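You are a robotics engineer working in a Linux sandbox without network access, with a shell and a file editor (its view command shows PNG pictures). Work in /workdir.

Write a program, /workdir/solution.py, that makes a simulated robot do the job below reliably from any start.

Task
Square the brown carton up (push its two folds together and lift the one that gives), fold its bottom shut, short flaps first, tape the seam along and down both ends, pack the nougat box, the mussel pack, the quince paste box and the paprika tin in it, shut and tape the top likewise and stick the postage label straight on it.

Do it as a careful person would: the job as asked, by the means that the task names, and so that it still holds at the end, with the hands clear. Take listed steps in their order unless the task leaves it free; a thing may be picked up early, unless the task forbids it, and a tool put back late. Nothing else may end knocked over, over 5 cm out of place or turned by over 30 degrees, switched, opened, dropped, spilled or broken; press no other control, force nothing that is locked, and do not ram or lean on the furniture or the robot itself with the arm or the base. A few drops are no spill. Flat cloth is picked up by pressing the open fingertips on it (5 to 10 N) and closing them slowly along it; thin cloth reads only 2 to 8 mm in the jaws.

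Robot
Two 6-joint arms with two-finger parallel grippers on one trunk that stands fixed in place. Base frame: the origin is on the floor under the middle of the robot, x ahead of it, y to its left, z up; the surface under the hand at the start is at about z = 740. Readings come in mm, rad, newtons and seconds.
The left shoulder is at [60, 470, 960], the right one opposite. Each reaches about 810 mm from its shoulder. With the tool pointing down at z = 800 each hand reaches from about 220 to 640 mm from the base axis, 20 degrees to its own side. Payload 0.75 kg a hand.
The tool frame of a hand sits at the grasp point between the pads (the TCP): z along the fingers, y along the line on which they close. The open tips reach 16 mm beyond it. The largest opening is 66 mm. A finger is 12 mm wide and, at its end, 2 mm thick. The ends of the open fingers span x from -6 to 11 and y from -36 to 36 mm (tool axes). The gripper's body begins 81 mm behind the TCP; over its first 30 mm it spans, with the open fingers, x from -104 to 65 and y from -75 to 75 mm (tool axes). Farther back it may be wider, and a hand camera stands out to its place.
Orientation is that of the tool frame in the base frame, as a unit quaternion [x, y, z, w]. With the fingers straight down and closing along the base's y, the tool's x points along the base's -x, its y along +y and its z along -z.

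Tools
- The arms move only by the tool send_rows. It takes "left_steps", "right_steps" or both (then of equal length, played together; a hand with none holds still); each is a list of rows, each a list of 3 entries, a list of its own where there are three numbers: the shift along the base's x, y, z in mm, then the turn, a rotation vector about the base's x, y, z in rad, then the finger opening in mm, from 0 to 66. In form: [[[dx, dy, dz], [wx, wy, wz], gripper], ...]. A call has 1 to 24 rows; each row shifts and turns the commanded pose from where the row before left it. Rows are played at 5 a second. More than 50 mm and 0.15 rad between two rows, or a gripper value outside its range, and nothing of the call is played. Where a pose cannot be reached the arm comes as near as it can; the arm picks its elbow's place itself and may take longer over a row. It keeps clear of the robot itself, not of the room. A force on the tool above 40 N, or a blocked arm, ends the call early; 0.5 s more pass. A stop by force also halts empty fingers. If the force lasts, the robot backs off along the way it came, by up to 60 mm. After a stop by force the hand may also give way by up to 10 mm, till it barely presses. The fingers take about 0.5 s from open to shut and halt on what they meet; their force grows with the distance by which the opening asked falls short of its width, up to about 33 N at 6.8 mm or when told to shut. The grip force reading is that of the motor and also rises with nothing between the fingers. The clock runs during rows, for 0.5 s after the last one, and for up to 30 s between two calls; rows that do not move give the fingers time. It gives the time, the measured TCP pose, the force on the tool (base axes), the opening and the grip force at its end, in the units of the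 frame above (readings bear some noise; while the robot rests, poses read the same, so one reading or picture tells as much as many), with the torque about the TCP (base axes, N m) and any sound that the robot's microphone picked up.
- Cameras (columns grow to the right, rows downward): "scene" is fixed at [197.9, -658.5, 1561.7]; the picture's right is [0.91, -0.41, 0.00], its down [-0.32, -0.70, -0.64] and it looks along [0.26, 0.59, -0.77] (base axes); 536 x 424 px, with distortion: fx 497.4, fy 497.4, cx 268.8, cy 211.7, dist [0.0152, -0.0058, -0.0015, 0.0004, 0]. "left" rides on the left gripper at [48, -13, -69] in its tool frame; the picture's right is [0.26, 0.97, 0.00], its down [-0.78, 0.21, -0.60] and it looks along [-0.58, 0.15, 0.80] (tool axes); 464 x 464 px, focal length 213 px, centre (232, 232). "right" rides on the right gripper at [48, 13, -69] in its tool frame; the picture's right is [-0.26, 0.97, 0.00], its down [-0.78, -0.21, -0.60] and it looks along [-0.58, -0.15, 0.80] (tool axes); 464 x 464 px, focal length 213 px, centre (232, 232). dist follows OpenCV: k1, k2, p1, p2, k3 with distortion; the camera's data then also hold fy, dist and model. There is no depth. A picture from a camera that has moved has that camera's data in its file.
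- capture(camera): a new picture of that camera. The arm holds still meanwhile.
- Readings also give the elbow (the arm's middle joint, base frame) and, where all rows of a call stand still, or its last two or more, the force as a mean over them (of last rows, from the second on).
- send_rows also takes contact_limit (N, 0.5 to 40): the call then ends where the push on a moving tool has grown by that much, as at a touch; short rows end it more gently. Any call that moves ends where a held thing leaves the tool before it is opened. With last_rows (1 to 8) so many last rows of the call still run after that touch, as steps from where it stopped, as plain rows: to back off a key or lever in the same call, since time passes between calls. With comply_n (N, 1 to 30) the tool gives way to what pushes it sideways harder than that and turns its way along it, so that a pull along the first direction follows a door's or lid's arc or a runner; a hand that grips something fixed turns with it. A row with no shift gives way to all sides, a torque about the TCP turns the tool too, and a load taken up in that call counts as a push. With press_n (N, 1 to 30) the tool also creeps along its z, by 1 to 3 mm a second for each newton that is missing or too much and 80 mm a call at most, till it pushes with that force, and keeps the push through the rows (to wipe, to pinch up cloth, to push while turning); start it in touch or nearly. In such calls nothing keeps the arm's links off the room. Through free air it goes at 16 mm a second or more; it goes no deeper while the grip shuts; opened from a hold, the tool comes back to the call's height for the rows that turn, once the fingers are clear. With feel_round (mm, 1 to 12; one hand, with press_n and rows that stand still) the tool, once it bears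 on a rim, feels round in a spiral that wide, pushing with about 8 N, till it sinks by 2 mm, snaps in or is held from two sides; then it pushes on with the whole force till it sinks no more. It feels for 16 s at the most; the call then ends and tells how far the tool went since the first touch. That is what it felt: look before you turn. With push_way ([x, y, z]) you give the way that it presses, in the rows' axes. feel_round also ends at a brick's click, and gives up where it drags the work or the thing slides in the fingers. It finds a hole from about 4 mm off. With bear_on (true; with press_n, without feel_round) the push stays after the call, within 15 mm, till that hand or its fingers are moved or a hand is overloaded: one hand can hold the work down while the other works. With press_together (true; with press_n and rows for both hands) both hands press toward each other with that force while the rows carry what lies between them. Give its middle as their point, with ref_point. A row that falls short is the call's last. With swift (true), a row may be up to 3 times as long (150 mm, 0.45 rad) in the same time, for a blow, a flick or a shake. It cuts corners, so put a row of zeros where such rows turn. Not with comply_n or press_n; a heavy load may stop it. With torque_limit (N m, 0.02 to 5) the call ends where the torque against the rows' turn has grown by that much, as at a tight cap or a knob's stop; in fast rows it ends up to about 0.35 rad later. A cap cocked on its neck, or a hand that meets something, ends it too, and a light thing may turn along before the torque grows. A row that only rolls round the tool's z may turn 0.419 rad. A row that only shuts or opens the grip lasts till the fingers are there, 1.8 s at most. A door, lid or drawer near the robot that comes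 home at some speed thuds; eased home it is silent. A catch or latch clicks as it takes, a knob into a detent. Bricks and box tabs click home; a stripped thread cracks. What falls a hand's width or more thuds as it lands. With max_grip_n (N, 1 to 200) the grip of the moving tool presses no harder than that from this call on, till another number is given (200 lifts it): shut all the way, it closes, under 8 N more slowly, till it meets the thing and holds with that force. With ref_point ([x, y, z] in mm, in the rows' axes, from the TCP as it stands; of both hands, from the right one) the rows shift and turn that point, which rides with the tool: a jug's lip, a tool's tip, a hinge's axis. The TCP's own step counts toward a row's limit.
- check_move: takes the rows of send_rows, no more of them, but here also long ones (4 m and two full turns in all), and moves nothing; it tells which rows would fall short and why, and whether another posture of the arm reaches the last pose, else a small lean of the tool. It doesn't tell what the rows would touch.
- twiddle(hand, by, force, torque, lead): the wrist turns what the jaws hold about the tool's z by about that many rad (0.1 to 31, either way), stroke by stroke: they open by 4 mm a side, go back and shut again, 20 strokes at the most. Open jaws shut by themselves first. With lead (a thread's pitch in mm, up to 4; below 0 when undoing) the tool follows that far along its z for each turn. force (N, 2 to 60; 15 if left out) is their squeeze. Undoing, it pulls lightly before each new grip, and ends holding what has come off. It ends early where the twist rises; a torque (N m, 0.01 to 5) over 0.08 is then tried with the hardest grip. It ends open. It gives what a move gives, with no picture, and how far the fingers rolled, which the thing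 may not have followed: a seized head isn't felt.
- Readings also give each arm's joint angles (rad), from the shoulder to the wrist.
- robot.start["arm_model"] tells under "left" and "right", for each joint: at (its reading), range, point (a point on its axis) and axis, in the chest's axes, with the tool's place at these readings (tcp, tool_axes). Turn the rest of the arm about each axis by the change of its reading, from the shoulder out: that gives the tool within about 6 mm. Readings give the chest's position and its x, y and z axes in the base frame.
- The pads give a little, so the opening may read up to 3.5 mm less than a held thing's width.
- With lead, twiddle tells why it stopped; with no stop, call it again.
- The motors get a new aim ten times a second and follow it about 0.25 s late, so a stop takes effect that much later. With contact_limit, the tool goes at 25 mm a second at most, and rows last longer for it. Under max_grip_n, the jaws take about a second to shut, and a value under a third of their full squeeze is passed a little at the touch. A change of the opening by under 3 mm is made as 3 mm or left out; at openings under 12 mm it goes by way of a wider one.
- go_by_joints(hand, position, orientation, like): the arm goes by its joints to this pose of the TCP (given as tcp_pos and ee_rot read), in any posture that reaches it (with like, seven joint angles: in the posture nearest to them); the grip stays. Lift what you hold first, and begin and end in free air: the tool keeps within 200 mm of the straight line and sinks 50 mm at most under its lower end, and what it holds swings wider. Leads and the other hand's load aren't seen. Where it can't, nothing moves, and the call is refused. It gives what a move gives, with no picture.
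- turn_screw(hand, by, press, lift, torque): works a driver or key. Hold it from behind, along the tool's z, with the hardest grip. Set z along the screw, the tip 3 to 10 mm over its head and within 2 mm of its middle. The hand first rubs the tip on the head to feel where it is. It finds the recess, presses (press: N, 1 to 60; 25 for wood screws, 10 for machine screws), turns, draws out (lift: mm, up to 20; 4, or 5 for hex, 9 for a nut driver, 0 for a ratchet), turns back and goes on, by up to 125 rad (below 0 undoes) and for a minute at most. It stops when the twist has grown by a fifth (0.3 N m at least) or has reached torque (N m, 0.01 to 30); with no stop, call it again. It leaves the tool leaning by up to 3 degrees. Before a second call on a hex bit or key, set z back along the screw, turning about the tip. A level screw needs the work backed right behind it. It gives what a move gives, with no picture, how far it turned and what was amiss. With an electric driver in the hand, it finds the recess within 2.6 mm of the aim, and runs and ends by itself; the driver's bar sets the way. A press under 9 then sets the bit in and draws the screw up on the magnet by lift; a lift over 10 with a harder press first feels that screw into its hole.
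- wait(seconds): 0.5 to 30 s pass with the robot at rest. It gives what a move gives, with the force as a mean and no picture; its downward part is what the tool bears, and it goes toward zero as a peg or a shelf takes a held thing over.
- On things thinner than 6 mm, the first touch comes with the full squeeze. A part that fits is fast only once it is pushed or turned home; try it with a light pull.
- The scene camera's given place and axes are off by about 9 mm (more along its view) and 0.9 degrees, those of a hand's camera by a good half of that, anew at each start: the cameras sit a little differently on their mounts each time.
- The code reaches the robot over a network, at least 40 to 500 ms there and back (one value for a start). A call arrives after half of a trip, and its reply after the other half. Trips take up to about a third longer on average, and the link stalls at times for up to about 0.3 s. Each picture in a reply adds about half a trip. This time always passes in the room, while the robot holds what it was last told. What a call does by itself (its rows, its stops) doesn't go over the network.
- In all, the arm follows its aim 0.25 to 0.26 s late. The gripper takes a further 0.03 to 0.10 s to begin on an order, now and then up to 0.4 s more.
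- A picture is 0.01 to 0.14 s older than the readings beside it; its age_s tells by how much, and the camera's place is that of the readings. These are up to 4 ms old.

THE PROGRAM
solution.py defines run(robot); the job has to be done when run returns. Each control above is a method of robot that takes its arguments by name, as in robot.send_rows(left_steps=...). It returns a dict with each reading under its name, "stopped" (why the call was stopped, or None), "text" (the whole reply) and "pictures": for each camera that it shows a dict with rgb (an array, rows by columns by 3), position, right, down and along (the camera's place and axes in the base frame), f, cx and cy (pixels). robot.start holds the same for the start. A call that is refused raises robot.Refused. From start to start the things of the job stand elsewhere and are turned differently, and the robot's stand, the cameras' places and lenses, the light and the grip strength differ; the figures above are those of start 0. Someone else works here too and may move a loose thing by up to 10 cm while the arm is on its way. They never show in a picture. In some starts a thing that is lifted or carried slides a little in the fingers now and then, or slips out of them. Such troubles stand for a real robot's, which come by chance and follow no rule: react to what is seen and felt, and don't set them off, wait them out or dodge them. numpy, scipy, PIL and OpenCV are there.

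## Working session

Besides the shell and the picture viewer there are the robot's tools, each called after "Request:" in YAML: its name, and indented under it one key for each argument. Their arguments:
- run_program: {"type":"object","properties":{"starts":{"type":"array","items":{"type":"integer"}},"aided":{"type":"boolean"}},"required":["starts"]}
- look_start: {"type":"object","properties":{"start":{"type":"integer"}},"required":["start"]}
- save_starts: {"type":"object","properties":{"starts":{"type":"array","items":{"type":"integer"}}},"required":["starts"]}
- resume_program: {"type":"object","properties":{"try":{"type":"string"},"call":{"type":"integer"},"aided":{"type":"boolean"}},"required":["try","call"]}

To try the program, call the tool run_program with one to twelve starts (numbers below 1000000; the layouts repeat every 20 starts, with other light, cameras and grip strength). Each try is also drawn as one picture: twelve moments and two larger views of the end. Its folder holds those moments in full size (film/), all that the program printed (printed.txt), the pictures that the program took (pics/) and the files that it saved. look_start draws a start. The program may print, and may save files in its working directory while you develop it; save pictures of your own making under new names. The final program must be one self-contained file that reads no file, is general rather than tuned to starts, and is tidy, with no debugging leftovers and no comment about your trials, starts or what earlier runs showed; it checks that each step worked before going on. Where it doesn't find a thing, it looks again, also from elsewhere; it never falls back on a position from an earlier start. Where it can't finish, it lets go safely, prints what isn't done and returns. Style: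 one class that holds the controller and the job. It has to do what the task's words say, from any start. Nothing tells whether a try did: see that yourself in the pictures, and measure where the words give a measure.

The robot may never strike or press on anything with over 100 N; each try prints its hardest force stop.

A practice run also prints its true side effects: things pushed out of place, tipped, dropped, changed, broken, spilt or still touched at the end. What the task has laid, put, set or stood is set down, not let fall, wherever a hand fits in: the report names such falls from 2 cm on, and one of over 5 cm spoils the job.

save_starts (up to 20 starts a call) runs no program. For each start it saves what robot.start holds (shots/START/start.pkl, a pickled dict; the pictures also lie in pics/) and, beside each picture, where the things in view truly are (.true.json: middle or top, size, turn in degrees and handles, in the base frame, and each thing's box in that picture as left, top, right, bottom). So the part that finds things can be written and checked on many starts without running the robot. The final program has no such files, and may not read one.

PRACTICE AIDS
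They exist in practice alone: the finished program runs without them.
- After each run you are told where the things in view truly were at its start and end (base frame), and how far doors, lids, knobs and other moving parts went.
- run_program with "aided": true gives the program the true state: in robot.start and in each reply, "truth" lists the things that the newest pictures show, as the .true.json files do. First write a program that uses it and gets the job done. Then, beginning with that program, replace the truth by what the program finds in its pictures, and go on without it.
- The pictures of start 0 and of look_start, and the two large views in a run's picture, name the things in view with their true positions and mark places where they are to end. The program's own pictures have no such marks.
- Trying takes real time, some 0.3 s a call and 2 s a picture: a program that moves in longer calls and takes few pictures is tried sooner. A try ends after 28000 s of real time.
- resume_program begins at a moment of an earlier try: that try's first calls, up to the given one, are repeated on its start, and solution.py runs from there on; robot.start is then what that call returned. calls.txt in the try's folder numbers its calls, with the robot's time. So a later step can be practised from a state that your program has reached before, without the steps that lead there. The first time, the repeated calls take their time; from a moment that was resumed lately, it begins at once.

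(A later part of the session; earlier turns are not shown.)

```bash
cd /workdir; cat src/00_head.py src/10_math.py
```

```text
"""Squares up a flat carton, shuts and tapes its bottom, packs it, seals it and labels it.

Lengths are in mm and poses are true poses in the base frame: the joint readings plus
offsets that the program finds from its own pictures.
"""
import itertools
from contextlib import suppress
from types import SimpleNamespace as Record

import cv2
import numpy as np
from scipy.sparse.csgraph import dijkstra
from scipy.spatial.transform import Rotation

X, Y, Z = np.eye(3)
SIDE = {"left": -1.0, "right": 1.0}
OTHER = {"left": "right", "right": "left"}
CAMERAS = ("left", "right", "scene")
TABLE = 740.0

# The arms.
LOW = np.array([-3.054, -1.815, 0.035, -3.054, -1.832, -3.054])
HIGH = np.array([3.054, 1.221, 3.106, 3.054, 2.199, 3.054])
UPPER_ARM, ELBOW_BEND, FOREARM, HAND = np.hypot(300, 60), np.arctan2(60, 300), 300.0, 199.7
STIFFNESS = np.array([200.0, 300.0, 300.0, 100.0, 100.0, 30.0])
JOINT_COST = np.array([1.5, 1.5, 1.2, 0.6, 0.7, 0.5])
TIP = np.array([0.0, 0.0, 16.0])
OPEN = 66.0

# The first look round: where each hand's camera goes, the spot of the table it looks at, and its roll.
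SURVEY = {"left": [(350, 0, 1000, 450, 200, 0), (300, 400, 1050, 400, 150, -30), (300, 0, 1000, 400, -200, -30),
                   (330, 100, 1120, 560, 0, 0), (380, 50, 1000, 400, -150, 150), (350, 50, 1000, 400, 200, 150),
                   (380, 220, 1120, 450, 100, 120), (500, 350, 1000, 450, 200, 30), (250, 100, 1000, 450, 200, 90),
                   (330, 250, 1150, 480, 150, 0)],
          "right": [(350, 0, 1000, 450, -200, 0), (400, -150, 1000, 500, 50, 30), (350, -100, 1000, 400, 100, 150),
                    (350, -150, 1000, 500, 0, -120), (250, -350, 1000, 450, -450, 120),
                    (500, -400, 1050, 400, -200, -90), (480, -300, 1000, 400, -500, -90),
                    (250, -600, 1050, 450, -500, 30), (330, -450, 1130, 500, -400, -60), (330, -200, 1130, 520, -200, 0)]}

# The carton: its inner size, its flaps and its board. Walls go front, right, back, left; ends go bottom, top.
LENGTH, WIDTH, FLAP, BOARD = 210.0, 145.0, 73.0, 3.7
FRONT, RIGHT, BACK, LEFT = range(4)
BOTTOM, TOP = range(2)
HINGE = (48.5, 45.0, 48.5, 45.0)
HALF_LONG, HALF_WIDE = LENGTH / 2 + BOARD, WIDTH / 2 + BOARD

# The other things: sizes, and the tones (with their spread) that they show against white.
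GOODS = {"nougat box": ((135, 52, 22), "cream"), "mussel pack": ((100, 56, 28), "blue"),
         "quince paste box": ((70, 50, 36), "yellow"), "paprika tin": ((48, 38, 66), "red")}
SLOTS = {"nougat box": (-63, 0), "mussel pack": (65, 0), "quince paste box": (0, 28), "paprika tin": (0, -40)}
LABEL, FEEDER, TRAY = (114, 76), (118, 120, 75), 8.0
GUN_GRIP, ROLLER = np.array([-52.0, -18.0, -9.0]), np.array([141.5, -50.5, 0.0])
COLOURS = {"wood": ((-0.37, 0.25, 0.33), (0.4, 0.06, 0.08)), "card": ((-0.24, 0.16, 0.32), (0.4, 0.04, 0.07)),
           "white": ((0.1, 0, 0), (0.3, 0.04, 0.05)), "cream": ((0.1, 0.04, 0.09), (0.3, 0.04, 0.045)),
           "blue": ((-0.5, -0.27, -0.36), (0.6, 0.16, 0.17)), "yellow": ((-0.1, 0.11, 1.1), (0.5, 0.12, 0.45)),
           "red": ((-0.7, 0.9, 0.2), (0.6, 0.3, 0.3)), "orange": ((-0.5, 0.37, 0.72), (0.5, 0.12, 0.25)),
           "slate": ((-0.85, -0.05, -0.09), (0.4, 0.07, 0.09))}

def vec(*values):
    return np.array(values, float)


def norm(v):
    return np.linalg.norm(v, axis=-1)


def unit(v):
    v = np.asarray(v, float)
    return v / norm(v)[..., None]


def wrap(angle, period=2 * np.pi):
    return (angle + period / 2) % period - period / 2


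def turn(rotvec):
    rotvec = np.asarray(rotvec, float)
    return Rotation.from_rotvec(rotvec.reshape(-1, 3)).as_matrix().reshape(rotvec.shape + (3,))


def spin(axis, degrees):
    return turn(np.radians(degrees)[..., None] * unit(axis))


def rotvec(rot):
    return Rotation.from_matrix(rot.reshape(-1, 3, 3)).as_rotvec().reshape(rot.shape[:-1])


def heading(v):
    return np.degrees(np.arctan2(v[1], v[0]))


def frame(z, x=None, y=None):
    """The rotation with this z axis and its x (or y) axis as near as can be to the one given."""
    z = unit(z)
    x = np.cross(y, z) if x is None else np.asarray(x, float)
    x = unit(x - z * (x * z).sum(-1, keepdims=True))
    return np.stack([x, np.cross(z, x), z + 0 * x], -1)


def about(axis, angle):
    """Rotations about a coordinate axis (0, 1 or 2), for an array of angles in rad."""
    rot = np.zeros(np.shape(angle) + (3, 3))
    i, j = (axis + 1) % 3, (axis + 2) % 3
    rot[..., axis, axis] = 1
    rot[..., i, i] = rot[..., j, j] = np.cos(angle)
    rot[..., j, i] = np.sin(angle)
    rot[..., i, j] = -rot[..., j, i]
    return rot


def shoulder(hand):
    return vec(60, -470 * SIDE[hand], 960)


def links(hand, q):
    """Elbow, wrist, TCP and tool rotation for joint angles q (any number of them at once)."""
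    s = SIDE[hand]
    base = about(2, s * q[..., 0])
    elbow = shoulder(hand) + UPPER_ARM * (base @ about(1, q[..., 1] + ELBOW_BEND))[..., 2]
    fore = base @ about(1, q[..., 1] + q[..., 2])
    wrist = elbow + FOREARM * fore[..., 2]
    rot = fore @ about(2, s * q[..., 3]) @ about(1, q[..., 4]) @ about(2, s * q[..., 5])
    return elbow, wrist, wrist + HAND * rot[..., 2], rot


def forward(hand, q):
    return links(hand, q)[2:]


def inverse(hand, pos, rot, flipped=False):
    """Joint angles for tool poses, NaN where the pose is too far."""
    s = SIDE[hand]
    w = pos - HAND * rot[..., 2] - shoulder(hand)
    cos = ((w * w).sum(-1) - UPPER_ARM ** 2 - FOREARM ** 2) / (2 * UPPER_ARM * FOREARM)
    bend = np.arccos(np.clip(cos, -1, 1))
    q1 = np.arctan2(w[..., 1], w[..., 0])
    q2 = (np.arctan2(np.hypot(w[..., 0], w[..., 1]), w[..., 2]) - ELBOW_BEND
          - np.arctan2(FOREARM * np.sin(bend), UPPER_ARM + FOREARM * np.cos(bend)))
    q3 = bend + ELBOW_BEND
    m = np.swapaxes(about(2, q1) @ about(1, q2 + q3), -1, -2) @ rot
    q4 = wrap(s * np.arctan2(m[..., 1, 2], m[..., 0, 2]) + np.pi * flipped)
    q5 = np.arccos(np.clip(m[..., 2, 2], -1, 1)) * (-1 if flipped else 1)
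    q6 = wrap(s * np.arctan2(m[..., 2, 1], -m[..., 2, 0]) + np.pi * flipped)
    q = np.stack([s * q1, q2, q3, q4, q5, q6], -1)
    return np.where(np.abs(cos)[..., None] <= 1, q, np.nan)


def joint_drag(hand, q):
    """How far each joint sags under the arm's weight, and how far its friction makes it trail (rad)."""
    elbow, wrist, _, rot = links(hand, q)
    lever = 0.35 * elbow + 0.65 * wrist + 32 * rot[:, 2] - shoulder(hand)
    weight = np.hypot(lever[0], lever[1]) / 400
    return vec(0, 26 * weight, 4, 0, 1, 0) / 1000, vec(3.6, 7.5 + 13 * weight, 7.2, 3.6, 4.5, 4.3) / 1000


def joint_give(hand, q, force, point):
    """How far the joints give when a point of the tool (in its own frame) pushes with a force."""
    pos, rot = forward(hand, np.vstack([q, q + 1e-5 * np.eye(6)]))
    places = pos + rot @ point
    return (places[1:] - places[0]) @ force / 1e-2 / STIFFNESS


def between(start, end, count):
    """Poses after start up to end, in count even steps."""
    part = np.arange(1, count + 1)[:, None] / count
    swing = rotvec(end[1] @ start[1].T)
    return start[0] + part * (end[0] - start[0]), turn(part * swing) @ start[1]


def stacked(path):
    """Turns a list of waypoints, each with the poses of all options, into poses [option, waypoint]."""
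    return [np.stack(column, 1) for column in zip(*path)]


def box(centre, size, rot=None, corner=0.0):
    """A box whose edges along its z are rounded by corner."""
    return Record(centre=np.array(centre, float), half=np.array(size, float) / 2,
                  rot=np.eye(3) if rot is None else rot, corner=corner)


def box_distance(b, points):
    def outside(s, t):
        return np.hypot(np.maximum(s, 0), np.maximum(t, 0)) + np.minimum(np.maximum(s, t), 0)

    d = np.abs((points - b.centre) @ b.rot) - b.half
    return outside(outside(d[..., 0] + b.corner, d[..., 1] + b.corner) - b.corner, d[..., 2])


def gun_boxes(pos, rot):
    """The tape gun's roll, handle and head; its x points from the handle to the roller."""
    parts = {"gun roll": ((35, 9, 0), (108, 108, 58), 54), "gun handle": ((-87, -18, -3), (134, 24, 34), 0),
             "gun head": ((112, -30, 0), (84, 66, 58), 20)}
    return {name: box(pos + rot @ vec(*at), size, rot, corner) for name, (at, size, corner) in parts.items()}


def fill(b, radius):
    """Balls (x, y, z, radius) that roughly fill a box."""
    radius = min(radius, max(b.half.min(), 5.0))
    spans = np.maximum(b.half - radius, 0)
    axes = [np.linspace(-s, s, int(np.ceil(s / radius * 1.2)) + 1) for s in spans]
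    points = np.array(list(itertools.product(*axes))) @ b.rot.T + b.centre
    return np.column_stack([points, np.full(len(points), radius)])


def hand_balls(hand, opening):
    """Balls that fill the fingers, and balls that fill the rest of the hand, in the tool frame."""
    fingers, body = [], []
    for side in (-1, 1):
        for z in (15, 6, -4, -15, -27, -40):
            radius, half = 1 + (16 - z) * 0.197, 5 + (16 - z) * 0.41
            fingers += [(x * (half - radius), side * (opening / 2 + radius), z, radius) for x in (-1, 0, 1)]
        body += [(x, side * (opening / 2 + 12), -64, 14) for x in (-9, 9)]
        body += [(-95, side * 15, -107, 10), (-95, side * 15, -133, 10)]
    body += [(x, y, -91, 12) for x in (-24, 14) for y in np.linspace(-64, 64, 7)]
    body += [(x, 13 * SIDE[hand], -84, 16) for x in (34, 51)]
    body += [(x, 0, -120, 25) for x in (-45, -78)]
    body += [(0, 0, z, 35) for z in (-120, -155, -190, -220)]
    return np.array(fingers, float), np.array(body, float)



def body_room(hand, pos, rot, boxes):
    """How far a hand, without its fingers, stays from some boxes at each of its poses."""
    body = hand_balls(hand, 0)[1]
    centres = pos[..., None, :] + body[:, :3] @ np.swapaxes(rot, -1, -2)
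    return np.min([(box_distance(b, centres) - body[:, 3]).min(-1) for b in boxes], 0)
```

```bash
cd /workdir; cat src/15_carton.py src/20_motion.py
```

```text
def tilted(tilt, azimuth):
    """The direction that leans from straight down by tilt toward azimuth (degrees)."""
    t, a = np.radians(np.broadcast_arrays(tilt, azimuth))
    return np.stack([np.sin(t) * np.cos(a), np.sin(t) * np.sin(a), -np.cos(t)], -1)


def grid(*axes):
    return [values.ravel() for values in np.meshgrid(*axes, indexing="ij")]


def changed(record, **changes):
    return Record(**{**vars(record), **changes})


def wall(carton, index):
    """A wall's inner middle, its direction round the carton, its outward normal and its length.

    The carton's x runs along the front wall and its y from the bottom to the top; its angle is
    that of the fold between the front and the left wall, near 0 when flat and 90 when square.
    """
    u, axis, n = carton.rot.T
    e = u * np.cos(np.radians(carton.angle)) + n * np.sin(np.radians(carton.angle))
    along, middle, length = [(u, -e * WIDTH, LENGTH), (e, u * LENGTH, WIDTH),
                             (-u, e * WIDTH, LENGTH), (-e, -u * LENGTH, WIDTH)][index]
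    return Record(middle=carton.pos + middle / 2, along=along, out=np.cross(axis, along), length=length)


def flap(carton, end, index, angle=None):
    """A flap's hinge, the way from there to its edge and its outward normal, folded in by angle."""
    w, up = wall(carton, index), carton.rot[:, 1] * (2 * end - 1)
    angle = np.radians(carton.flaps[end, index] if angle is None else angle)
    return Record(hinge=w.middle + HINGE[index] * up, along=w.along, length=w.length - 4,
                  way=up * np.cos(angle) - w.out * np.sin(angle), out=w.out * np.cos(angle) + up * np.sin(angle))


def carton_boxes(carton):
    boxes = {}
    for index in range(4):
        w = wall(carton, index)
        boxes[f"carton wall {index}"] = box(w.middle + w.out * BOARD / 2, (w.length, 2 * HINGE[index], BOARD),
                                            frame(w.out, x=w.along))
        for end in (BOTTOM, TOP):
            f = flap(carton, end, index)
            boxes[f"carton flap {end}{index}"] = box(f.hinge + f.way * FLAP / 2 + w.out * BOARD / 2,
                                                     (f.length, FLAP, BOARD), frame(f.out, x=f.along))
    return boxes


def carton_points(carton):
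    """Points along the rims of a carton's panels."""
    rim = np.array([(x, y, 0) for x in np.linspace(-1, 1, 7) for y in (-1, 1)] + [(-1, 0, 0), (1, 0, 0)])
    return np.vstack([b.centre + rim * b.half @ b.rot.T for b in carton_boxes(carton).values()])


def turned(carton, rot, centre=None):
    """The carton turned about its middle, or about another point."""
    centre = carton.pos if centre is None else centre
    return changed(carton, pos=centre + rot @ (carton.pos - centre), rot=rot @ carton.rot)


def set_on(carton, height):
    """The carton with its lowest point at a height."""
    lowest = min(b.centre[2] - np.abs(b.rot[2]) @ b.half for b in carton_boxes(carton).values())
    return changed(carton, pos=carton.pos + (height - lowest) * Z)


def put_at(carton, x, y, yaw):
    """The carton moved over the table, with its long walls along yaw or the reverse, whichever is nearer."""
    rot = spin(Z, wrap(yaw - heading(carton.rot[:, 0]), 180)) @ carton.rot
    return changed(carton, pos=vec(x, y, carton.pos[2]), rot=rot)


def on_the_way(start, end, part):
    return changed(turned(start, turn(part * rotvec(end.rot @ start.rot.T))), pos=start.pos + part * (end.pos - start.pos))


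def folded(carton, end, angles):
    """The carton with some flaps of one end at other angles."""
    flaps = carton.flaps.copy()
    flaps[end, list(angles)] = list(angles.values())
    return changed(carton, flaps=flaps)


def upper_end(carton):
    return TOP if carton.rot[2, 1] > 0 else BOTTOM


def lid(carton):
    """The middle of a standing carton's upper face, the seam's way ahead, and the way to its left."""
    ahead = carton.rot[:, 0] * np.sign(carton.rot[0, 0])
    return carton.pos + Z * (HINGE[FRONT] + BOARD), ahead, np.cross(Z, ahead)


def long_sides(carton):
    """The long wall on each hand's side."""
    left = FRONT if wall(carton, FRONT).out @ lid(carton)[2] > 0 else BACK
    return {"left": left, "right": 2 - left}


def tool_options(tilts, azimuths):
    """Tool rotations that lean toward azimuths, either way up, with the tilt, azimuth and roll of each."""
    tilt, azimuth, roll = grid(tilts, azimuths, [0, 180])
    return frame(tilted(tilt, azimuth), x=-Z) @ spin(Z, roll), tilt, azimuth, roll


def touching(point, normal, rot, gap=0.0):
    """The TCP where the fingertips touch a face at point."""
    corners = np.array([(x, y * (gap / 2 + 2), 0) for x in (-6, 7) for y in (-1, 1)])
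    return point - rot @ TIP + normal * np.max(-(normal @ rot) @ corners.T, -1)[..., None]


def on_flap(f, side, rot, reach=52.0):
    """The TCP where shut fingers meet a flap's outer (side 1) or inner face, with their tips or their flank."""
    normal, fingers = side * f.out, rot[..., 2]
    slope = np.minimum(np.arctan2(-fingers @ normal, -fingers @ f.way) - np.radians(22), 0)[..., None]
    edge = f.hinge + f.out * BOARD * (side > 0) + FLAP * f.way
    return touching(edge - (FLAP - reach) * (f.way * np.cos(slope) + normal * np.sin(slope)), normal, rot)


def astride(f, skew, roll):
    """Tool rotations with the fingers on both sides of a flap, skewed in its plane."""
    skew = np.radians(skew)[:, None]
    return frame(f.along * np.sin(skew) - f.way * np.cos(skew), y=f.out) @ spin(Z, roll)


def box_grips(size, pitches, offsets):
    """Tool poses, in the axes of a box that stands on its origin, that hold it by its long sides; and their cost."""
    pitch, offset, roll = grid(pitches, offsets, [0, 180])
    rot = spin(Z, roll) @ spin(Y, pitch) @ frame(-Z, x=-X)
    height = size[2] - max(13, size[2] / 3) + 6 * np.abs(np.sin(np.radians(pitch)))
    return np.outer(offset, X) + np.outer(height, Z) - rot @ TIP, rot, np.abs(pitch) / 15 + np.abs(offset) / 12


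def gun_hold():
    """How the tool is turned in the gun's own axes while it holds the handle."""
    return frame(tilted(45, 0), x=X)


def gun_load():
    return np.vstack([fill(b, 20) for b in gun_boxes(-GUN_GRIP @ gun_hold(), gun_hold().T).values()])


def gun_pose(carton, along, above, lean):
    """The tool pose that has the gun's roller at a place over the seam, with the gun leaning back by lean."""
    top, ahead, left = lid(carton)
    rot = spin(-left, float(lean)) @ np.column_stack([-Z, ahead, -left])
    return top + along * ahead + above * Z + rot @ (GUN_GRIP - ROLLER), rot @ gun_hold()

class Packer:
    """The arms' controller, the eyes and the job."""

    def __init__(self, robot):
        self.robot = robot
        self.now = robot.start
        self.rng = np.random.default_rng(0)
        self.offset = {h: np.zeros(6) for h in SIDE}
        self.grip = {h: OPEN for h in SIDE}
        self.load = {h: np.zeros((0, 4)) for h in SIDE}
        self.point = {h: TIP for h in SIDE}
        self.aim, self.slip, self.trim, self.push, self.sent = {}, {}, {}, {}, {}
        for hand in SIDE:
            self.restart(hand)
        self.table, self.table_edge = TABLE, 0.0
        self.world = {"stand": box((0, 0, 730), (350, 1400, 200))}
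        self.errors = {camera: np.zeros(12) for camera in CAMERAS}
        self.mount, self.white, self.things, self.held, self.homes = {}, {}, {}, {}, {}
        self.troubles = RuntimeError, robot.Refused
        self.carton, self.inside = None, []
        self.heard = ""

    # ------------------------------------------------------------------ readings

    def call(self, name, **arguments):
        reply = getattr(self.robot, name)(**arguments)
        if "t" in reply:
            self.now = reply
            self.heard += str(reply.get("heard", ""))
        return reply

    def reading(self, hand):
        """The joint angles as read, freed of their noise by the steadier reading of the tool's pose."""
        rough = np.delete(np.array(self.now[hand + "_joint angles"], float), 2)
        fine = inverse(hand, *self.read_pose(hand), rough[4] < 0)
        return fine if np.abs(fine - rough).max() < 0.02 else rough

    def read_pose(self, hand):
        return (np.array(self.now[hand + "_tcp_pos"], float),
                Rotation.from_quat(self.now[hand + "_ee_rot"]).as_matrix())

    def joints(self, hand):
        return self.reading(hand) + self.offset[hand]

    def pose(self, hand):
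        """Where the tool is."""
        return forward(hand, self.joints(hand))

    def goal(self, hand):
        """Where the tool was last told to be."""
        return forward(hand, self.aim[hand] + self.offset[hand])

    def tip(self, hand):
        """Where the point that the hand works with is."""
        pos, rot = self.pose(hand)
        return pos + rot @ self.point[hand]

    def gap(self, hand):
        return self.now[hand + "_finger_gap"]

    def pushing(self):
        return tuple(hand for hand in SIDE if self.push[hand].any())

    def restart(self, hand):
        """Takes the arm to be told to stay where it is, as it is after a stop."""
        self.aim[hand] = self.reading(hand)
        self.slip[hand], self.trim[hand], self.push[hand] = np.zeros(6), np.zeros(6), np.zeros(3)
        self.sent[hand] = forward(hand, self.aim[hand] - joint_drag(hand, self.aim[hand])[0])

    # ------------------------------------------------------------------ moving

    def command(self, hand, q):
        """Aims at true joint angles q and gives the angles to command for them."""
        aim = q - self.offset[hand]
        step = aim - self.aim[hand]
        sag, friction = joint_drag(hand, aim)
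        self.slip[hand] = np.clip(self.slip[hand] + step / 0.001, -1, 1)
        self.trim[hand] = self.trim[hand] * np.exp(-np.abs(step) / 0.25)
        self.aim[hand] = aim
        give = joint_give(hand, q, self.push[hand], self.point[hand]) if self.push[hand].any() else 0
        return aim - sag + self.slip[hand] * friction + self.trim[hand] + give

    def follow(self, paths, grips=None, pushes=None, **options):
        """Plays joint paths (one row each entry) of one or both hands.

        On the way, the force that a hand pushes with changes evenly to the one in pushes, and stays.
        """
        self.grip.update(grips or {})
        rows = {hand: [] for hand in paths}
        count = max(map(len, paths.values()))
        for i in range(count):
            for hand, force in (pushes or {}).items():
                self.push[hand] = self.push[hand] + (force - self.push[hand]) / (count - i)
            poses = {h: forward(h, self.command(h, path[min(i, len(path) - 1)])) for h, path in paths.items()}
            size = max(max(norm(pos - self.sent[h][0]) / 49, norm(rotvec(rot @ self.sent[h][1].T)) / 0.147)
                       for h, (pos, rot) in poses.items())
            for hand, pose in poses.items():
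                for pos, rot in zip(*between(self.sent[hand], pose, int(size) + 1)):
                    shift = np.round(pos - self.sent[hand][0], 1)
                    swing = np.round(rotvec(rot @ self.sent[hand][1].T), 3)
                    self.sent[hand] = self.sent[hand][0] + shift, turn(swing) @ self.sent[hand][1]
                    rows[hand].append([shift.tolist(), swing.tolist(), float(self.grip[hand])])
        for first in range(0, len(rows[hand]), 24):
            reply = self.call("send_rows", **{h + "_steps": r[first:first + 24] for h, r in rows.items()}, **options)
            short = [h for h in paths if any(key.startswith(h + " hand out of reach") for key in reply)]
            if reply["stopped"] or short:
                for hand in SIDE if reply["stopped"] else paths:
                    self.restart(hand)
                raise RuntimeError(reply["stopped"] or f"the {short[0]} hand fell short")

    def solve(self, hand, pos, rot):
        """The joint path for a row of tool poses, in the wrist's present posture."""
        path = inverse(hand, np.asarray(pos, float), rot, self.aim[hand][4] + self.offset[hand][4] < 0)
        if np.isnan(path).any():
            raise RuntimeError(f"the {hand} hand cannot reach")
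        return path

    def glide(self, ways, step=25.0, **options):
        """Moves hands in step with each other along straight lines through their lists of poses."""
        last, paths = {hand: self.goal(hand) for hand in ways}, {hand: [] for hand in ways}
        for poses in zip(*ways.values()):
            poses = dict(zip(ways, poses))
            count = max(max(norm(pos - last[h][0]) / step, norm(rotvec(rot @ last[h][1].T)) / 0.1, 1)
                        for h, (pos, rot) in poses.items())
            for hand, pose in poses.items():
                paths[hand] += list(self.solve(hand, *between(last[hand], pose, int(np.ceil(count - 1e-6)))))
            last = poses
        self.follow(paths, **options)

    def trace(self, strokes, marks, step=25.0, **options):
        """Moves hands through some waypoints of their strokes."""
        self.glide({s.hand: [(s.pos[j], s.rot[j]) for j in marks] for s in strokes}, step, **options)

    def shift(self, hand, *moves, step=25.0, **options):
        pos, rot = self.goal(hand)
        self.glide({hand: [(pos + move, rot) for move in np.cumsum(moves, 0)]}, step, **options)

    def press(self, pushes, rows=4):
        """Changes the forces that hands push with where they are."""
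        self.follow({h: [self.aim[h] + self.offset[h]] * rows for h in pushes}, pushes=pushes)

    def set_grip(self, hand, opening, rows=3, **options):
        self.follow({hand: [self.aim[hand] + self.offset[hand]] * rows}, {hand: opening}, **options)

    def settle(self, *hands, tolerance=2.0):
        """Nudges hands in free air until they stand where they were told to."""
        for _ in range(3):
            paths = {}
            for hand in hands:
                if norm(self.pose(hand)[0] - self.goal(hand)[0]) > tolerance:
                    error = self.reading(hand) - self.aim[hand]
                    error = np.where(np.abs(error) > vec(1.5, 1.5, 2, 4, 4, 6) / 1000, np.clip(error, -0.04, 0.04), 0)
                    way = np.where(error == 0, self.slip[hand], -np.sign(error))
                    # A joint that must turn back is led short, so that it does not overshoot.
                    short = 0.2 * (way - self.slip[hand]) * joint_drag(hand, self.aim[hand])[1]
                    self.trim[hand], self.slip[hand] = self.trim[hand] - error - short, way
                    paths[hand] = [self.aim[hand] + self.offset[hand]] * 2
            if not paths:
                return
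            self.follow(paths)

    # ------------------------------------------------------------------ planning

    def balls(self, hand, q, opening=None):
        """Centres and radii of balls that fill the arm, and how many of them (the first) may touch things."""
        fingers, body = hand_balls(hand, self.grip[hand] if opening is None else opening)
        local = np.vstack([self.load[hand], fingers, body])
        elbow, wrist, pos, rot = links(hand, q)
        part = np.linspace(0, 0.85, 6)[:, None]
        centres = np.concatenate([pos[..., None, :] + local[:, :3] @ np.swapaxes(rot, -1, -2),
                                  elbow[..., None, :] + part * (wrist - elbow)[..., None, :]], -2)
        return centres, np.r_[local[:, 3], np.full(6, 38.0)], len(local) - len(body)

    def clearance(self, hand, q, opening=None, touch=(), ignore=(), other=None):
        """How far the arm stays from everything at each of the joint vectors q.

        The fingers and what they hold may meet the things named in touch. The other arm is taken
        to stand at the joint angles other, or where it is.
        """
        centres, radii, soft = self.balls(hand, q, opening)
        lowest, highest = centres.reshape(-1, 3).min(0) - 100, centres.reshape(-1, 3).max(0) + 100
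        room = np.full(q.shape[:-1], 60.0)
        for name, b in self.world.items():
            span = np.abs(b.rot) @ b.half
            if name.startswith(tuple(ignore)) or (b.centre + span < lowest).any() or (b.centre - span > highest).any():
                continue
            first = soft if name.startswith(tuple(touch)) else 0
            room = np.minimum(room, (box_distance(b, centres[..., first:, :]) - radii[first:]).min(-1))
        if "arm" not in ignore:
            theirs, their_radii, _ = self.balls(OTHER[hand], self.joints(OTHER[hand]) if other is None else other)
            near = ((theirs > lowest - 40) & (theirs < highest + 40)).all(-1)
            if near.any():
                theirs = theirs[near]
                square = (centres ** 2).sum(-1)[..., None] - 2 * centres @ theirs.T + (theirs ** 2).sum(-1)
                apart = np.sqrt(np.maximum(square, 0)) - radii[:, None] - their_radii[near]
                room = np.minimum(room, apart.min((-1, -2)) - 10)
        return room

    def choose(self, hand, pos, rot, cost=0.0, want=20.0, least=3.0, leap=(), opening=OPEN, touch=(), ignore=()):
        """Picks the best of several strokes, given as poses [option, waypoint].

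        Gives a record with the option's index, its poses, its joint angles and its strain (lower is
        better). From the waypoints in leap, the arm will travel to the next by any way.
        """
        pos, rot = np.broadcast_arrays(np.asarray(pos, float)[..., None], rot)
        pos = pos[..., 0]
        count = len(pos)
        q = np.concatenate([inverse(hand, pos, rot, flipped) for flipped in (False, True)])
        read = q - self.offset[hand]
        slack = np.minimum(read - LOW, HIGH - read).min((-1, -2))
        slack = np.minimum(slack, q[..., 2].min(-1) - ELBOW_BEND - 0.38)
        slack = np.minimum(slack, np.abs(read[..., 4]).min(-1) - 0.15)
        steps = np.abs(np.diff(q, axis=1))
        jump = np.delete(steps, list(leap), 1).max((-1, -2), initial=0)
        way_there = 0.3 * np.abs(q[:, 0] - self.joints(hand)) @ JOINT_COST
        score = (np.tile(cost + np.zeros(count), 2) + 10 * np.maximum(0.3 - slack, 0) + way_there
                 + 0.3 * steps[:, list(leap)].sum(1) @ JOINT_COST)
        order = [i for i in np.argsort(score) if slack[i] > 0.05 and jump[i] < 1.2 and score[i] < np.inf][:1200]
        best = None
        for first in range(0, len(order), 24):
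            some = np.array(order[first:first + 24])
            if best and score[some[0]] > best.score:
                break
            room = self.clearance(hand, q[some], opening, touch, ignore + ("arm",)).min(-1)
            total = np.where(room > least, score[some] + 0.4 * np.maximum(want - room, 0), np.inf)
            k = np.argmin(total)
            if total[k] < (best.score if best else np.inf):
                index = some[k] % count
                best = Record(hand=hand, index=index, q=q[some[k]], pos=pos[index].copy(), rot=rot[index],
                              score=total[k], strain=total[k] - way_there[some[k]], opening=opening)
        if not best:
            raise RuntimeError(f"the {hand} hand cannot get there")
        return best

    def kept_apart(self, strokes, *marks):
        """Gives back two hands' strokes if the arms stay clear of each other at some waypoints."""
        first, second = strokes
        for j in marks:
            if self.clearance(first.hand, first.q[j], first.opening, ignore=tuple(self.world), other=second.q[j]) < 0:
                raise RuntimeError("the hands would meet")
        return strokes

    def route(self, hand, start, end, **contact):
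        """Joint waypoints from start to end that keep clear of everything."""
        ends = np.array([start, end])
        end_points = forward(hand, ends)[0]
        end_room = np.minimum(self.clearance(hand, ends, **contact), 20) - 3

        def clear(q):
            away = norm(forward(hand, q)[0][:, None] - end_points) + 60 * norm((q[:, None] - ends)[..., 3:])
            return self.clearance(hand, q, **contact) > np.minimum(end_room + 0.2 * away, 25).min(-1)

        def passable(a, b):
            return clear(np.linspace(a, b, int(np.abs(b - a) @ JOINT_COST / 0.07) + 3)).all()

        if passable(start, end):
            return [end]
        nodes = [start, end]
        for q in ends:
            pos, rot = forward(hand, q)
            ways = [Z, -rot[:, 2], unit(Z - rot[:, 2] + 1e-6), unit(shoulder(hand) + 400 * Z - pos)]
            lifted = pos + np.array([way * far for way in ways for far in (40, 90, 160, 250)])
            nodes += list(inverse(hand, lifted, np.broadcast_to(rot, (len(lifted), 3, 3)), q[4] < 0))
        nodes = np.array([q for q in nodes if not np.isnan(q).any()])
        for spread in (0.15, 0.3, 0.5):
            a, b = (nodes[self.rng.integers(len(nodes), size=90)] for _ in range(2))
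            mixed = a + self.rng.random((90, 1)) * (b - a) + self.rng.normal(0, spread, (90, 6))
            mixed[:, 1] -= self.rng.random(90) * 2 * spread
            extra = np.vstack([nodes[2:], mixed])
            read = extra - self.offset[hand]
            extra = extra[((read > LOW + 0.08) & (read < HIGH - 0.08)).all(-1) & (extra[:, 2] > 0.4)]
            nodes = np.vstack([ends, extra[clear(extra)]])
            length = norm((nodes[:, None] - nodes) * JOINT_COST) + 0.15
            length[0, 1] = length[1, 0] = np.inf
            passed = set()
            for _ in range(150):
                far, before = dijkstra(length + 0.15 * length ** 2, indices=1, return_predecessors=True)
                if np.isinf(far[0]):
                    break
                chain = [0]
                while chain[-1] != 1:
                    chain.append(before[chain[-1]])
                for i, j in zip(chain, chain[1:]):
                    if (i, j) not in passed and not passable(nodes[i], nodes[j]):
                        length[i, j] = length[j, i] = np.inf
                        break
                    passed.add((i, j))
                else:
                    return list(nodes[chain[1:]])
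        raise RuntimeError(f"no clear way for the {hand} arm")

    def by_joints(self, hand, q, depth=0):
        """One straight move in joint space, for where rows would meet the wrist's singularity."""
        before = self.aim[hand], self.slip[hand], self.trim[hand]
        command = self.command(hand, q)
        pos, rot = forward(hand, command)
        try:
            reply = self.call("go_by_joints", hand=hand, position=pos.tolist(), like=np.insert(command, 2, 0).tolist(),
                              orientation=Rotation.from_matrix(rot).as_quat().tolist())
        except self.robot.Refused as refusal:
            self.aim[hand], self.slip[hand], self.trim[hand] = before
            if depth == 3:
                raise RuntimeError(str(refusal)) from refusal
            middle = (self.aim[hand] + self.offset[hand] + q) / 2
            if abs(middle[4]) < 0.15:
                middle[4] = np.copysign(0.15, middle[4])
            self.by_joints(hand, middle, depth + 1)
            self.by_joints(hand, q, depth + 1)
            return
        self.sent[hand] = pos, rot
        if reply["stopped"]:
            for h in SIDE:
                self.restart(h)
            raise RuntimeError(reply["stopped"])

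    def pass_through(self, hand, waypoints, grips, pace):
        last, path = self.aim[hand] + self.offset[hand], []
        for q in waypoints:
            wrist = vec(last[4], q[4]) - self.offset[hand][4]
            if wrist[0] * wrist[1] < 0 or np.abs(wrist).min() < 0.14:
                if path:
                    self.follow({hand: path}, grips)
                self.by_joints(hand, q)
                path = []
            else:
                pos, rot = forward(hand, np.linspace(last, q, 11))
                rows = max(norm(np.diff(pos, axis=0)).max() * 10 / 45, np.abs(q - last).max() / 0.16,
                           norm(rotvec(rot[1:] @ np.swapaxes(rot[:-1], 1, 2))).max() * 10 / 0.135)
                path += list(np.linspace(last, q, int(rows / pace) + 2)[1:])
            last = q
        self.follow({hand: path + [last]}, grips)
        if np.abs(self.joints(hand) - last).max() > 0.1:
            self.restart(hand)
            raise RuntimeError(f"the {hand} arm did not arrive")

    def travel(self, hand, end, grip=None, pace=1.0):
        """Takes the arm through free air to the joint angles end."""
        grip = self.grip[hand] if grip is None else grip
        if grip != self.grip[hand] and self.clearance(hand, self.joints(hand), OPEN) < 5:
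            self.travel(hand, end, None, pace)
            self.set_grip(hand, grip)
            return
        for tries_left in (2, 1, 0):
            waypoints = self.route(hand, self.aim[hand] + self.offset[hand], end, opening=max(grip, self.grip[hand]))
            try:
                self.pass_through(hand, waypoints, {hand: grip}, pace)
                return
            except RuntimeError:
                if not tries_left or (hand in self.held and self.gap(hand) < 10):
                    raise

    def rest(self, hand):
        self.travel(hand, inverse(hand, vec(280, -520 * SIDE[hand], 1050), frame(-Z, x=-X)))

    def begin(self, *strokes, busy=(), pace=1.0):
        """Takes hands to the starts of their strokes; an arm that is in the way, and not busy, makes room."""
        for stroke in strokes:
            other = OTHER[stroke.hand]
            way = stroke.q if len(strokes) == 1 else stroke.q[:1]
            if other not in busy and self.clearance(stroke.hand, way, ignore=tuple(self.world)).min() < 25:
                self.rest(other)
            self.travel(stroke.hand, stroke.q[0], None if stroke.hand in self.held else stroke.opening, pace)
            busy += (stroke.hand,)
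```

```bash
cd /workdir; cat src/30_eyes.py src/35_handling.py
```

```text
    # ------------------------------------------------------------------ looking

    def view(self, camera, picture):
        """A picture with its camera's data, and with the parts that show the robot's arms marked."""
        focal, centre = vec(picture["f"], picture.get("fy", picture["f"])), vec(picture["cx"], picture["cy"])
        pos, rot = vec(*picture["position"]), np.column_stack([picture[axis] for axis in ("right", "down", "along")])
        view = Record(camera=camera, rgb=picture["rgb"], focal=focal, centre=centre, mount=(pos, rot))
        inside = np.ones(view.rgb.shape[:2], np.float32)
        if "dist" in picture:
            lens = np.array([[focal[0], 0, centre[0]], [0, focal[1], centre[1]], [0, 0, 1]]), vec(*picture["dist"])
            view.rgb, inside = cv2.undistort(view.rgb, *lens), cv2.erode(cv2.undistort(inside, *lens), np.ones((7, 7)))
        if camera in SIDE:
            tool_pos, tool_rot = self.read_pose(camera)
            view.mount, view.joints = ((pos - tool_pos) @ tool_rot, tool_rot.T @ rot), self.reading(camera)
        view.pos, view.rot = true_camera(view, self.errors[camera])
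        balls = []
        for hand in SIDE:
            centres, radii, _ = self.balls(hand, self.joints(hand), self.gap(hand))
            upper_arm = np.linspace(shoulder(hand), links(hand, self.joints(hand))[0], 8)
            balls += [np.column_stack([centres, 1.05 * radii + 3]), np.insert(upper_arm, 3, 55, axis=1)]
        balls = np.vstack(balls)
        view.clear = open_sight(view, balls[:, :3], balls[:, 3]) * (inside > 0.99)
        return self.develop(view) if self.white else view

    def develop(self, view):
        view.pos, view.rot = true_camera(view, self.errors[view.camera])
        white, gain = self.white[view.camera]
        view.tone = (tones(view.rgb) - white) * gain
        view.edges = edge_fields(view)
        return view

    def snapshot(self, camera):
        return self.view(camera, self.call("capture", camera=camera)["pictures"][camera])

    def camera_poses(self, hand, eye, rot):
        """The tool poses that put a hand's camera at places."""
        rot = rot @ self.mount[hand][1].T
        return eye - rot @ self.mount[hand][0], rot

    def peek(self, hand, target, azimuth, elevation=55.0, distance=300.0):
        """Takes a picture of target from about that side of it and that far off."""
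        aside, higher, roll = grid([-40, -20, 0, 20, 40], [-12, 0, 12, 24], np.arange(0, 360, 30))
        ways = tilted(np.maximum(90 - elevation - higher, 5), azimuth + aside + 180)
        rot = frame(ways, x=np.cross(ways, Z)) @ spin(Z, roll) @ spin(-X, 16)
        pos, rot = self.camera_poses(hand, target - distance * ways, rot)
        stroke = self.choose(hand, pos[:, None], rot[:, None], np.abs(aside) / 30 + np.abs(higher) / 15, 40, 15)
        self.begin(stroke, busy=self.pushing())
        return self.snapshot(hand)

    def look(self, target, attempt=0, hands=SIDE, distance=300.0):
        """Pictures of a place from the hands that are free and can get there, and from the scene camera."""
        views = []
        for hand in hands:
            if hand not in self.held and not self.push[hand].any():
                azimuth = 180 + SIDE[hand] * (55, 100, 20)[attempt % 3]
                try:
                    views.append(self.peek(hand, target, azimuth, (55, 62, 70)[attempt % 3], distance))
                except RuntimeError:
                    continue
        return views + [self.snapshot("scene")]

    def survey(self):
        """Looks all over the table, and learns from the pictures how the joints and the cameras are off."""
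        self.world["unknown table"] = box((600, 0, TABLE + 40), (2000, 2400, 170))
        self.world["unknown back"] = box((800, 0, TABLE + 110), (400, 2400, 330))
        for hand in SIDE:
            self.mount[hand] = self.view(hand, self.robot.start["pictures"][hand]).mount
            self.by_joints(hand, self.joints(hand))
        self.rest("right")
        views = []
        for hand in SIDE:
            for *eye, x, y, roll in SURVEY[hand]:
                rot = frame(vec(x, y, TABLE) - eye, y=-X) @ spin(Z, roll)
                self.travel(hand, inverse(hand, *self.camera_poses(hand, vec(*eye), rot)))
                views.append(self.snapshot(hand))
            self.rest(hand)
        views.append(self.snapshot("scene"))
        self.errors = calibrate(views, matches(views))
        self.offset = {hand: self.errors[hand][:6] for hand in SIDE}
        self.white = {camera: colour_cast([v for v in views if v.camera == camera]) for camera in CAMERAS}
        del self.world["unknown table"], self.world["unknown back"]
        self.map_table([self.develop(view) for view in views])

    def map_table(self, views):
        """Finds everything on the table."""
        def find(shape, low, high, z, yaws, tries=4):
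            return search(shape, views, low, high, self.table + z, np.arange(*yaws), tries)

        shapes = {name: solid(*GOODS[name]) for name in GOODS}
        fits = {name: find(shape, (180, -250), (720, 500), TRAY, (0, 180, 15)) for name, shape in shapes.items()}
        heights = [refine(shapes[name], fit.place, views, True, 1).place[2] - TRAY for name, fit in fits.items()]
        shapes["label"], shapes["gun"] = label_shape(), gun_shape()
        fits["label"] = find(shapes["label"], (180, -250), (720, 500), TRAY + FEEDER[2], (0, 360, 12))
        heights += [refine(shapes["label"], fits["label"].place, views, True, 1).place[2] - TRAY - FEEDER[2]] * 2
        fits["gun"] = find(shapes["gun"], (250, -850), (680, -250), TRAY + 29, (0, 360, 10))
        self.table = np.median(heights)
        self.world["table"] = box((600, 0, self.table - 50), (2000, 2400, 100))
        for name, fit in fits.items():
            fit = refine(shapes[name], fit.place + (self.table - TABLE) * vec(0, 0, 1, 0), views, first=1)
            self.note(name, shapes[name], fit.place)
        middle = np.mean([self.things[name].place[:2] for name in (*GOODS, "label")], 0)
        for name, size, near in (("board of goods", (235, 330, TRAY), middle),
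                                 ("board of gun", (330, 160, TRAY), self.things["gun"].place[:2])):
            place = find(tray_shape(size), near - 60, near + 60, 0, (0, 180, 6), 8).place
            self.world[name] = box(place[:3] + TRAY / 2 * Z, size, spin(Z, place[3]))
        basin = find(tray_shape((220, 300, 70), "yellow"), (600, -600), (950, 500), 0, (-30, 30, 6))
        if basin.edge > 0.25:
            for name, size in (("basin", (225, 305, 75)), ("basin cloth", (170, 200, 120))):
                self.world[name] = box(basin.place[:3] + size[2] / 2 * Z, size, spin(Z, basin.place[3]))
        leaflet = find(leaflet_shape(), (480, -600), (850, 300), 0, (-30, 30, 5))
        if leaflet.edge > 0.3:
            self.world["leaflet"] = leaflet_box(leaflet.place)
        self.table_edge = find(table_edge_shape(), (100, -200), (400, -199), 0, (0, 1)).place[0]
        self.place_flat(find(flat_shape(), (250, -550), (680, 150), 0, (0, 360, 6)))

    def note(self, name, shape, place):
        """Records where a thing is."""
        self.things[name] = Record(shape=shape, place=place)
        pos, rot = place[:3], spin(Z, place[3])
        if name == "gun":
            self.world.update(gun_boxes(pos, rot))
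        elif name == "label":
            self.world["label"] = box(pos, (*LABEL, 1), rot)
            if pos[2] < self.table + TRAY + FEEDER[2] + 8:
                self.world["feeder"] = box(pos + rot @ vec(26, 0, -FEEDER[2] / 2), FEEDER, rot)
        else:
            self.world[name] = box(pos + shape.boxes[0].centre, 2 * shape.boxes[0].half, rot)

    def spot(self, name, views):
        """Finds a thing again in some views, where it was or not far off; gives how far it has moved, or None."""
        thing = self.things[name]
        fit = refine(thing.shape, thing.place, views)
        if fit.edge < 0.5 or fit.colour < 0.2:
            near = thing.place[:2]
            other = search(thing.shape, views, near - 130, near + 130, thing.place[2], np.arange(0, 360, 12))
            fit = max(fit, other, key=lambda fit: fit.score)
        if fit.edge < 0.42 or fit.colour < 0.2:
            return None
        self.note(name, thing.shape, fit.place)
        return norm(fit.place[:2] - thing.place[:2]) + abs(wrap(fit.place[3] - thing.place[3], 180))

    def find_again(self, name, near=None):
        """Looks for a thing from one side after another until it is found."""
        views = []
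        for attempt in range(3):
            views += self.look(self.things[name].place[:3], attempt)
            if self.spot(name, views) is not None:
                return
        raise RuntimeError(f"the {name} is not to be found")

    def imagine(self, carton):
        self.world.update(carton_boxes(carton))
        for name in self.inside:
            place, size = self.slot(carton, name), self.size_of(name)
            self.world["carton with " + name] = box(place[:3] + size[2] / 2 * Z, size, spin(Z, place[3]))

    def believe(self, carton):
        self.carton = carton
        self.imagine(carton)

    def place_flat(self, fit):
        self.believe(Record(pos=fit.place[:3] + BOARD * Z, rot=spin(Z, fit.place[3]), angle=0.0, flaps=np.zeros((2, 4))))

    def see_flat(self):
        """Finds the carton while it lies flat; tells whether it does."""
        near, views = self.carton.pos[:2], []
        for attempt in range(2):
            views += self.look(vec(*near, self.table), attempt, distance=340)
            yaws = heading(self.carton.rot[:, 0]) + np.arange(-48, 49, 6)
            fit = search(flat_shape(), views, near - 130, near + 130, self.table, yaws)
            if fit.edge > 0.45 and fit.colour > 0.5:
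                self.place_flat(fit)
                return True
        return False

    def see_carton(self, *guesses, hands=SIDE, **freedom):
        """Finds the carton, which should be much like one of the guesses, and most likely the first."""
        guesses = [set_on(guess, self.table) for guess in guesses or [self.carton]]
        self.believe(guesses[0])
        views = []
        for attempt, (reach, swing) in enumerate(((24, 12), (64, 28), (128, 44))):
            views += self.look(self.carton.pos + 30 * Z, attempt, hands, 320)
            carton = self.match_carton(guesses, views, reach=reach, swing=swing, **freedom)
            if carton.score > 0.3:
                self.believe(carton)
                return carton
        raise RuntimeError("the carton is not to be found")

    def see_anyhow(self):
        """Finds the carton when it may have fallen over or flat."""
        carton = self.carton
        if carton.angle < 60 and abs(carton.rot[2, 1]) < 0.5:
            if not self.see_flat():
                self.see_carton(changed(carton, angle=45.0), shear=30)
        else:
            self.see_carton(loose=[upper_end(carton)], shear=30 * (carton.angle < 80))

    @staticmethod
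    def match_carton(guesses, views, **freedom):
        return max((fit_carton(guess, views, **freedom) for guess in guesses), key=lambda fit: fit.score)
    # ------------------------------------------------------------------ taking things and letting go
    # A stroke that takes a thing begins: over it, close to it, at it, lifted a little, lifted clear.

    def approach(self, name, plan):
        """Brings a hand close to a thing, with a last look on the way; gives the stroke that plan made for it."""
        for _ in range(4):
            stroke = plan()
            self.begin(stroke, busy=self.pushing())
            moved = self.spot(name, [self.snapshot(stroke.hand)])
            if moved is None:
                self.find_again(name)
            elif moved < 15:
                stroke, before = plan(), stroke
                if stroke.hand == before.hand and np.abs(stroke.q[0] - before.q[0]).max() < 0.6:
                    self.trace([stroke], [1])
                    self.settle(stroke.hand, tolerance=1.5)
                    return stroke
        raise RuntimeError(f"the {name} cannot be got at")

    def grasp(self, name, stroke, width, force, balls):
        """Goes on to a thing, grips it and lifts it."""
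        hand = stroke.hand
        self.trace([stroke], [2], 10)
        if norm(self.pose(hand)[0] - stroke.pos[2]) > 9:
            raise RuntimeError(f"the fingers did not get round the {name}")
        self.settle(hand)
        self.set_grip(hand, 0, 5, max_grip_n=force)
        if abs(self.gap(hand) - width) > 4.5:
            self.set_grip(hand, stroke.opening)
            raise RuntimeError(f"the {name} was missed")
        self.held[hand], self.load[hand] = name, balls
        self.homes.setdefault(name, (stroke, self.things[name]))
        self.world = {key: b for key, b in self.world.items() if not key.startswith(name)}
        self.trace([stroke], [3], 6)
        self.trace([stroke], [4], 15)

    def let_go(self, hand, opening):
        self.homes.pop(self.held[hand])
        self.set_grip(hand, opening, 4)
        self.unload(hand)

    def unload(self, hand):
        self.load[hand], self.point[hand] = np.zeros((0, 4)), TIP
        return self.held.pop(hand)

    def put_back(self, hand):
        """Sets what a hand holds down where it was taken from."""
        name = self.held[hand]
        stroke, thing = self.homes[name]
        self.travel(hand, stroke.q[4], pace=0.7)
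        self.trace([stroke], [3])
        self.settle(hand)
        self.glide({hand: [(stroke.pos[2] - 3 * Z, stroke.rot[2])]}, 6)
        self.let_go(hand, stroke.opening)
        self.note(name, thing.shape, thing.place)
        self.trace([stroke], [1, 0])

    def withdraw(self, hand):
        """Stops a hand pushing or pinching, and backs it off by the freest way."""
        self.press({hand: np.zeros(3)}, 2)
        if hand not in self.held and 1.5 < self.gap(hand) < 36:
            self.set_grip(hand, 36)
        pos, rot = self.goal(hand)
        if self.clearance(hand, self.joints(hand)) > 30:
            return
        back = -rot[:, 2]
        ways = unit(np.array([Z, back, Z + back, Z + 2 * back * [1, 1, 0], 3 * Z + back]))
        q = inverse(hand, pos + ways[:, None] * np.linspace(10, 70, 5)[:, None], np.broadcast_to(rot, (5, 5, 3, 3)),
                    self.aim[hand][4] + self.offset[hand][4] < 0)
        room = np.where(np.isnan(q).any((1, 2)), -np.inf, self.clearance(hand, np.nan_to_num(q)).sum(-1))
        self.shift(hand, 70 * ways[np.argmax(room)], step=15)

    def free_hands(self):
        """Gets both hands clear and empty; gives the names of things that have slipped from them."""
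        lost = [self.unload(hand) for hand in list(self.held) if self.held[hand] != "label" and self.gap(hand) < 10]
        for step in (self.withdraw, self.withdraw, self.put_back):
            for hand in ("right", "left"):
                if step == self.withdraw or hand in self.held:
                    with suppress(*self.troubles):
                        step(hand)
        return lost

    def attempt(self, step, *arguments):
        """Tries a step; where it fails, frees the hands and looks how things stand."""
        try:
            step(*arguments)
        except self.troubles as trouble:
            print(f"{step.__name__}: {trouble}")
            for name in self.free_hands():
                self.find_again(name, np.mean([self.tip(hand) for hand in SIDE], 0))
            self.see_anyhow()
```

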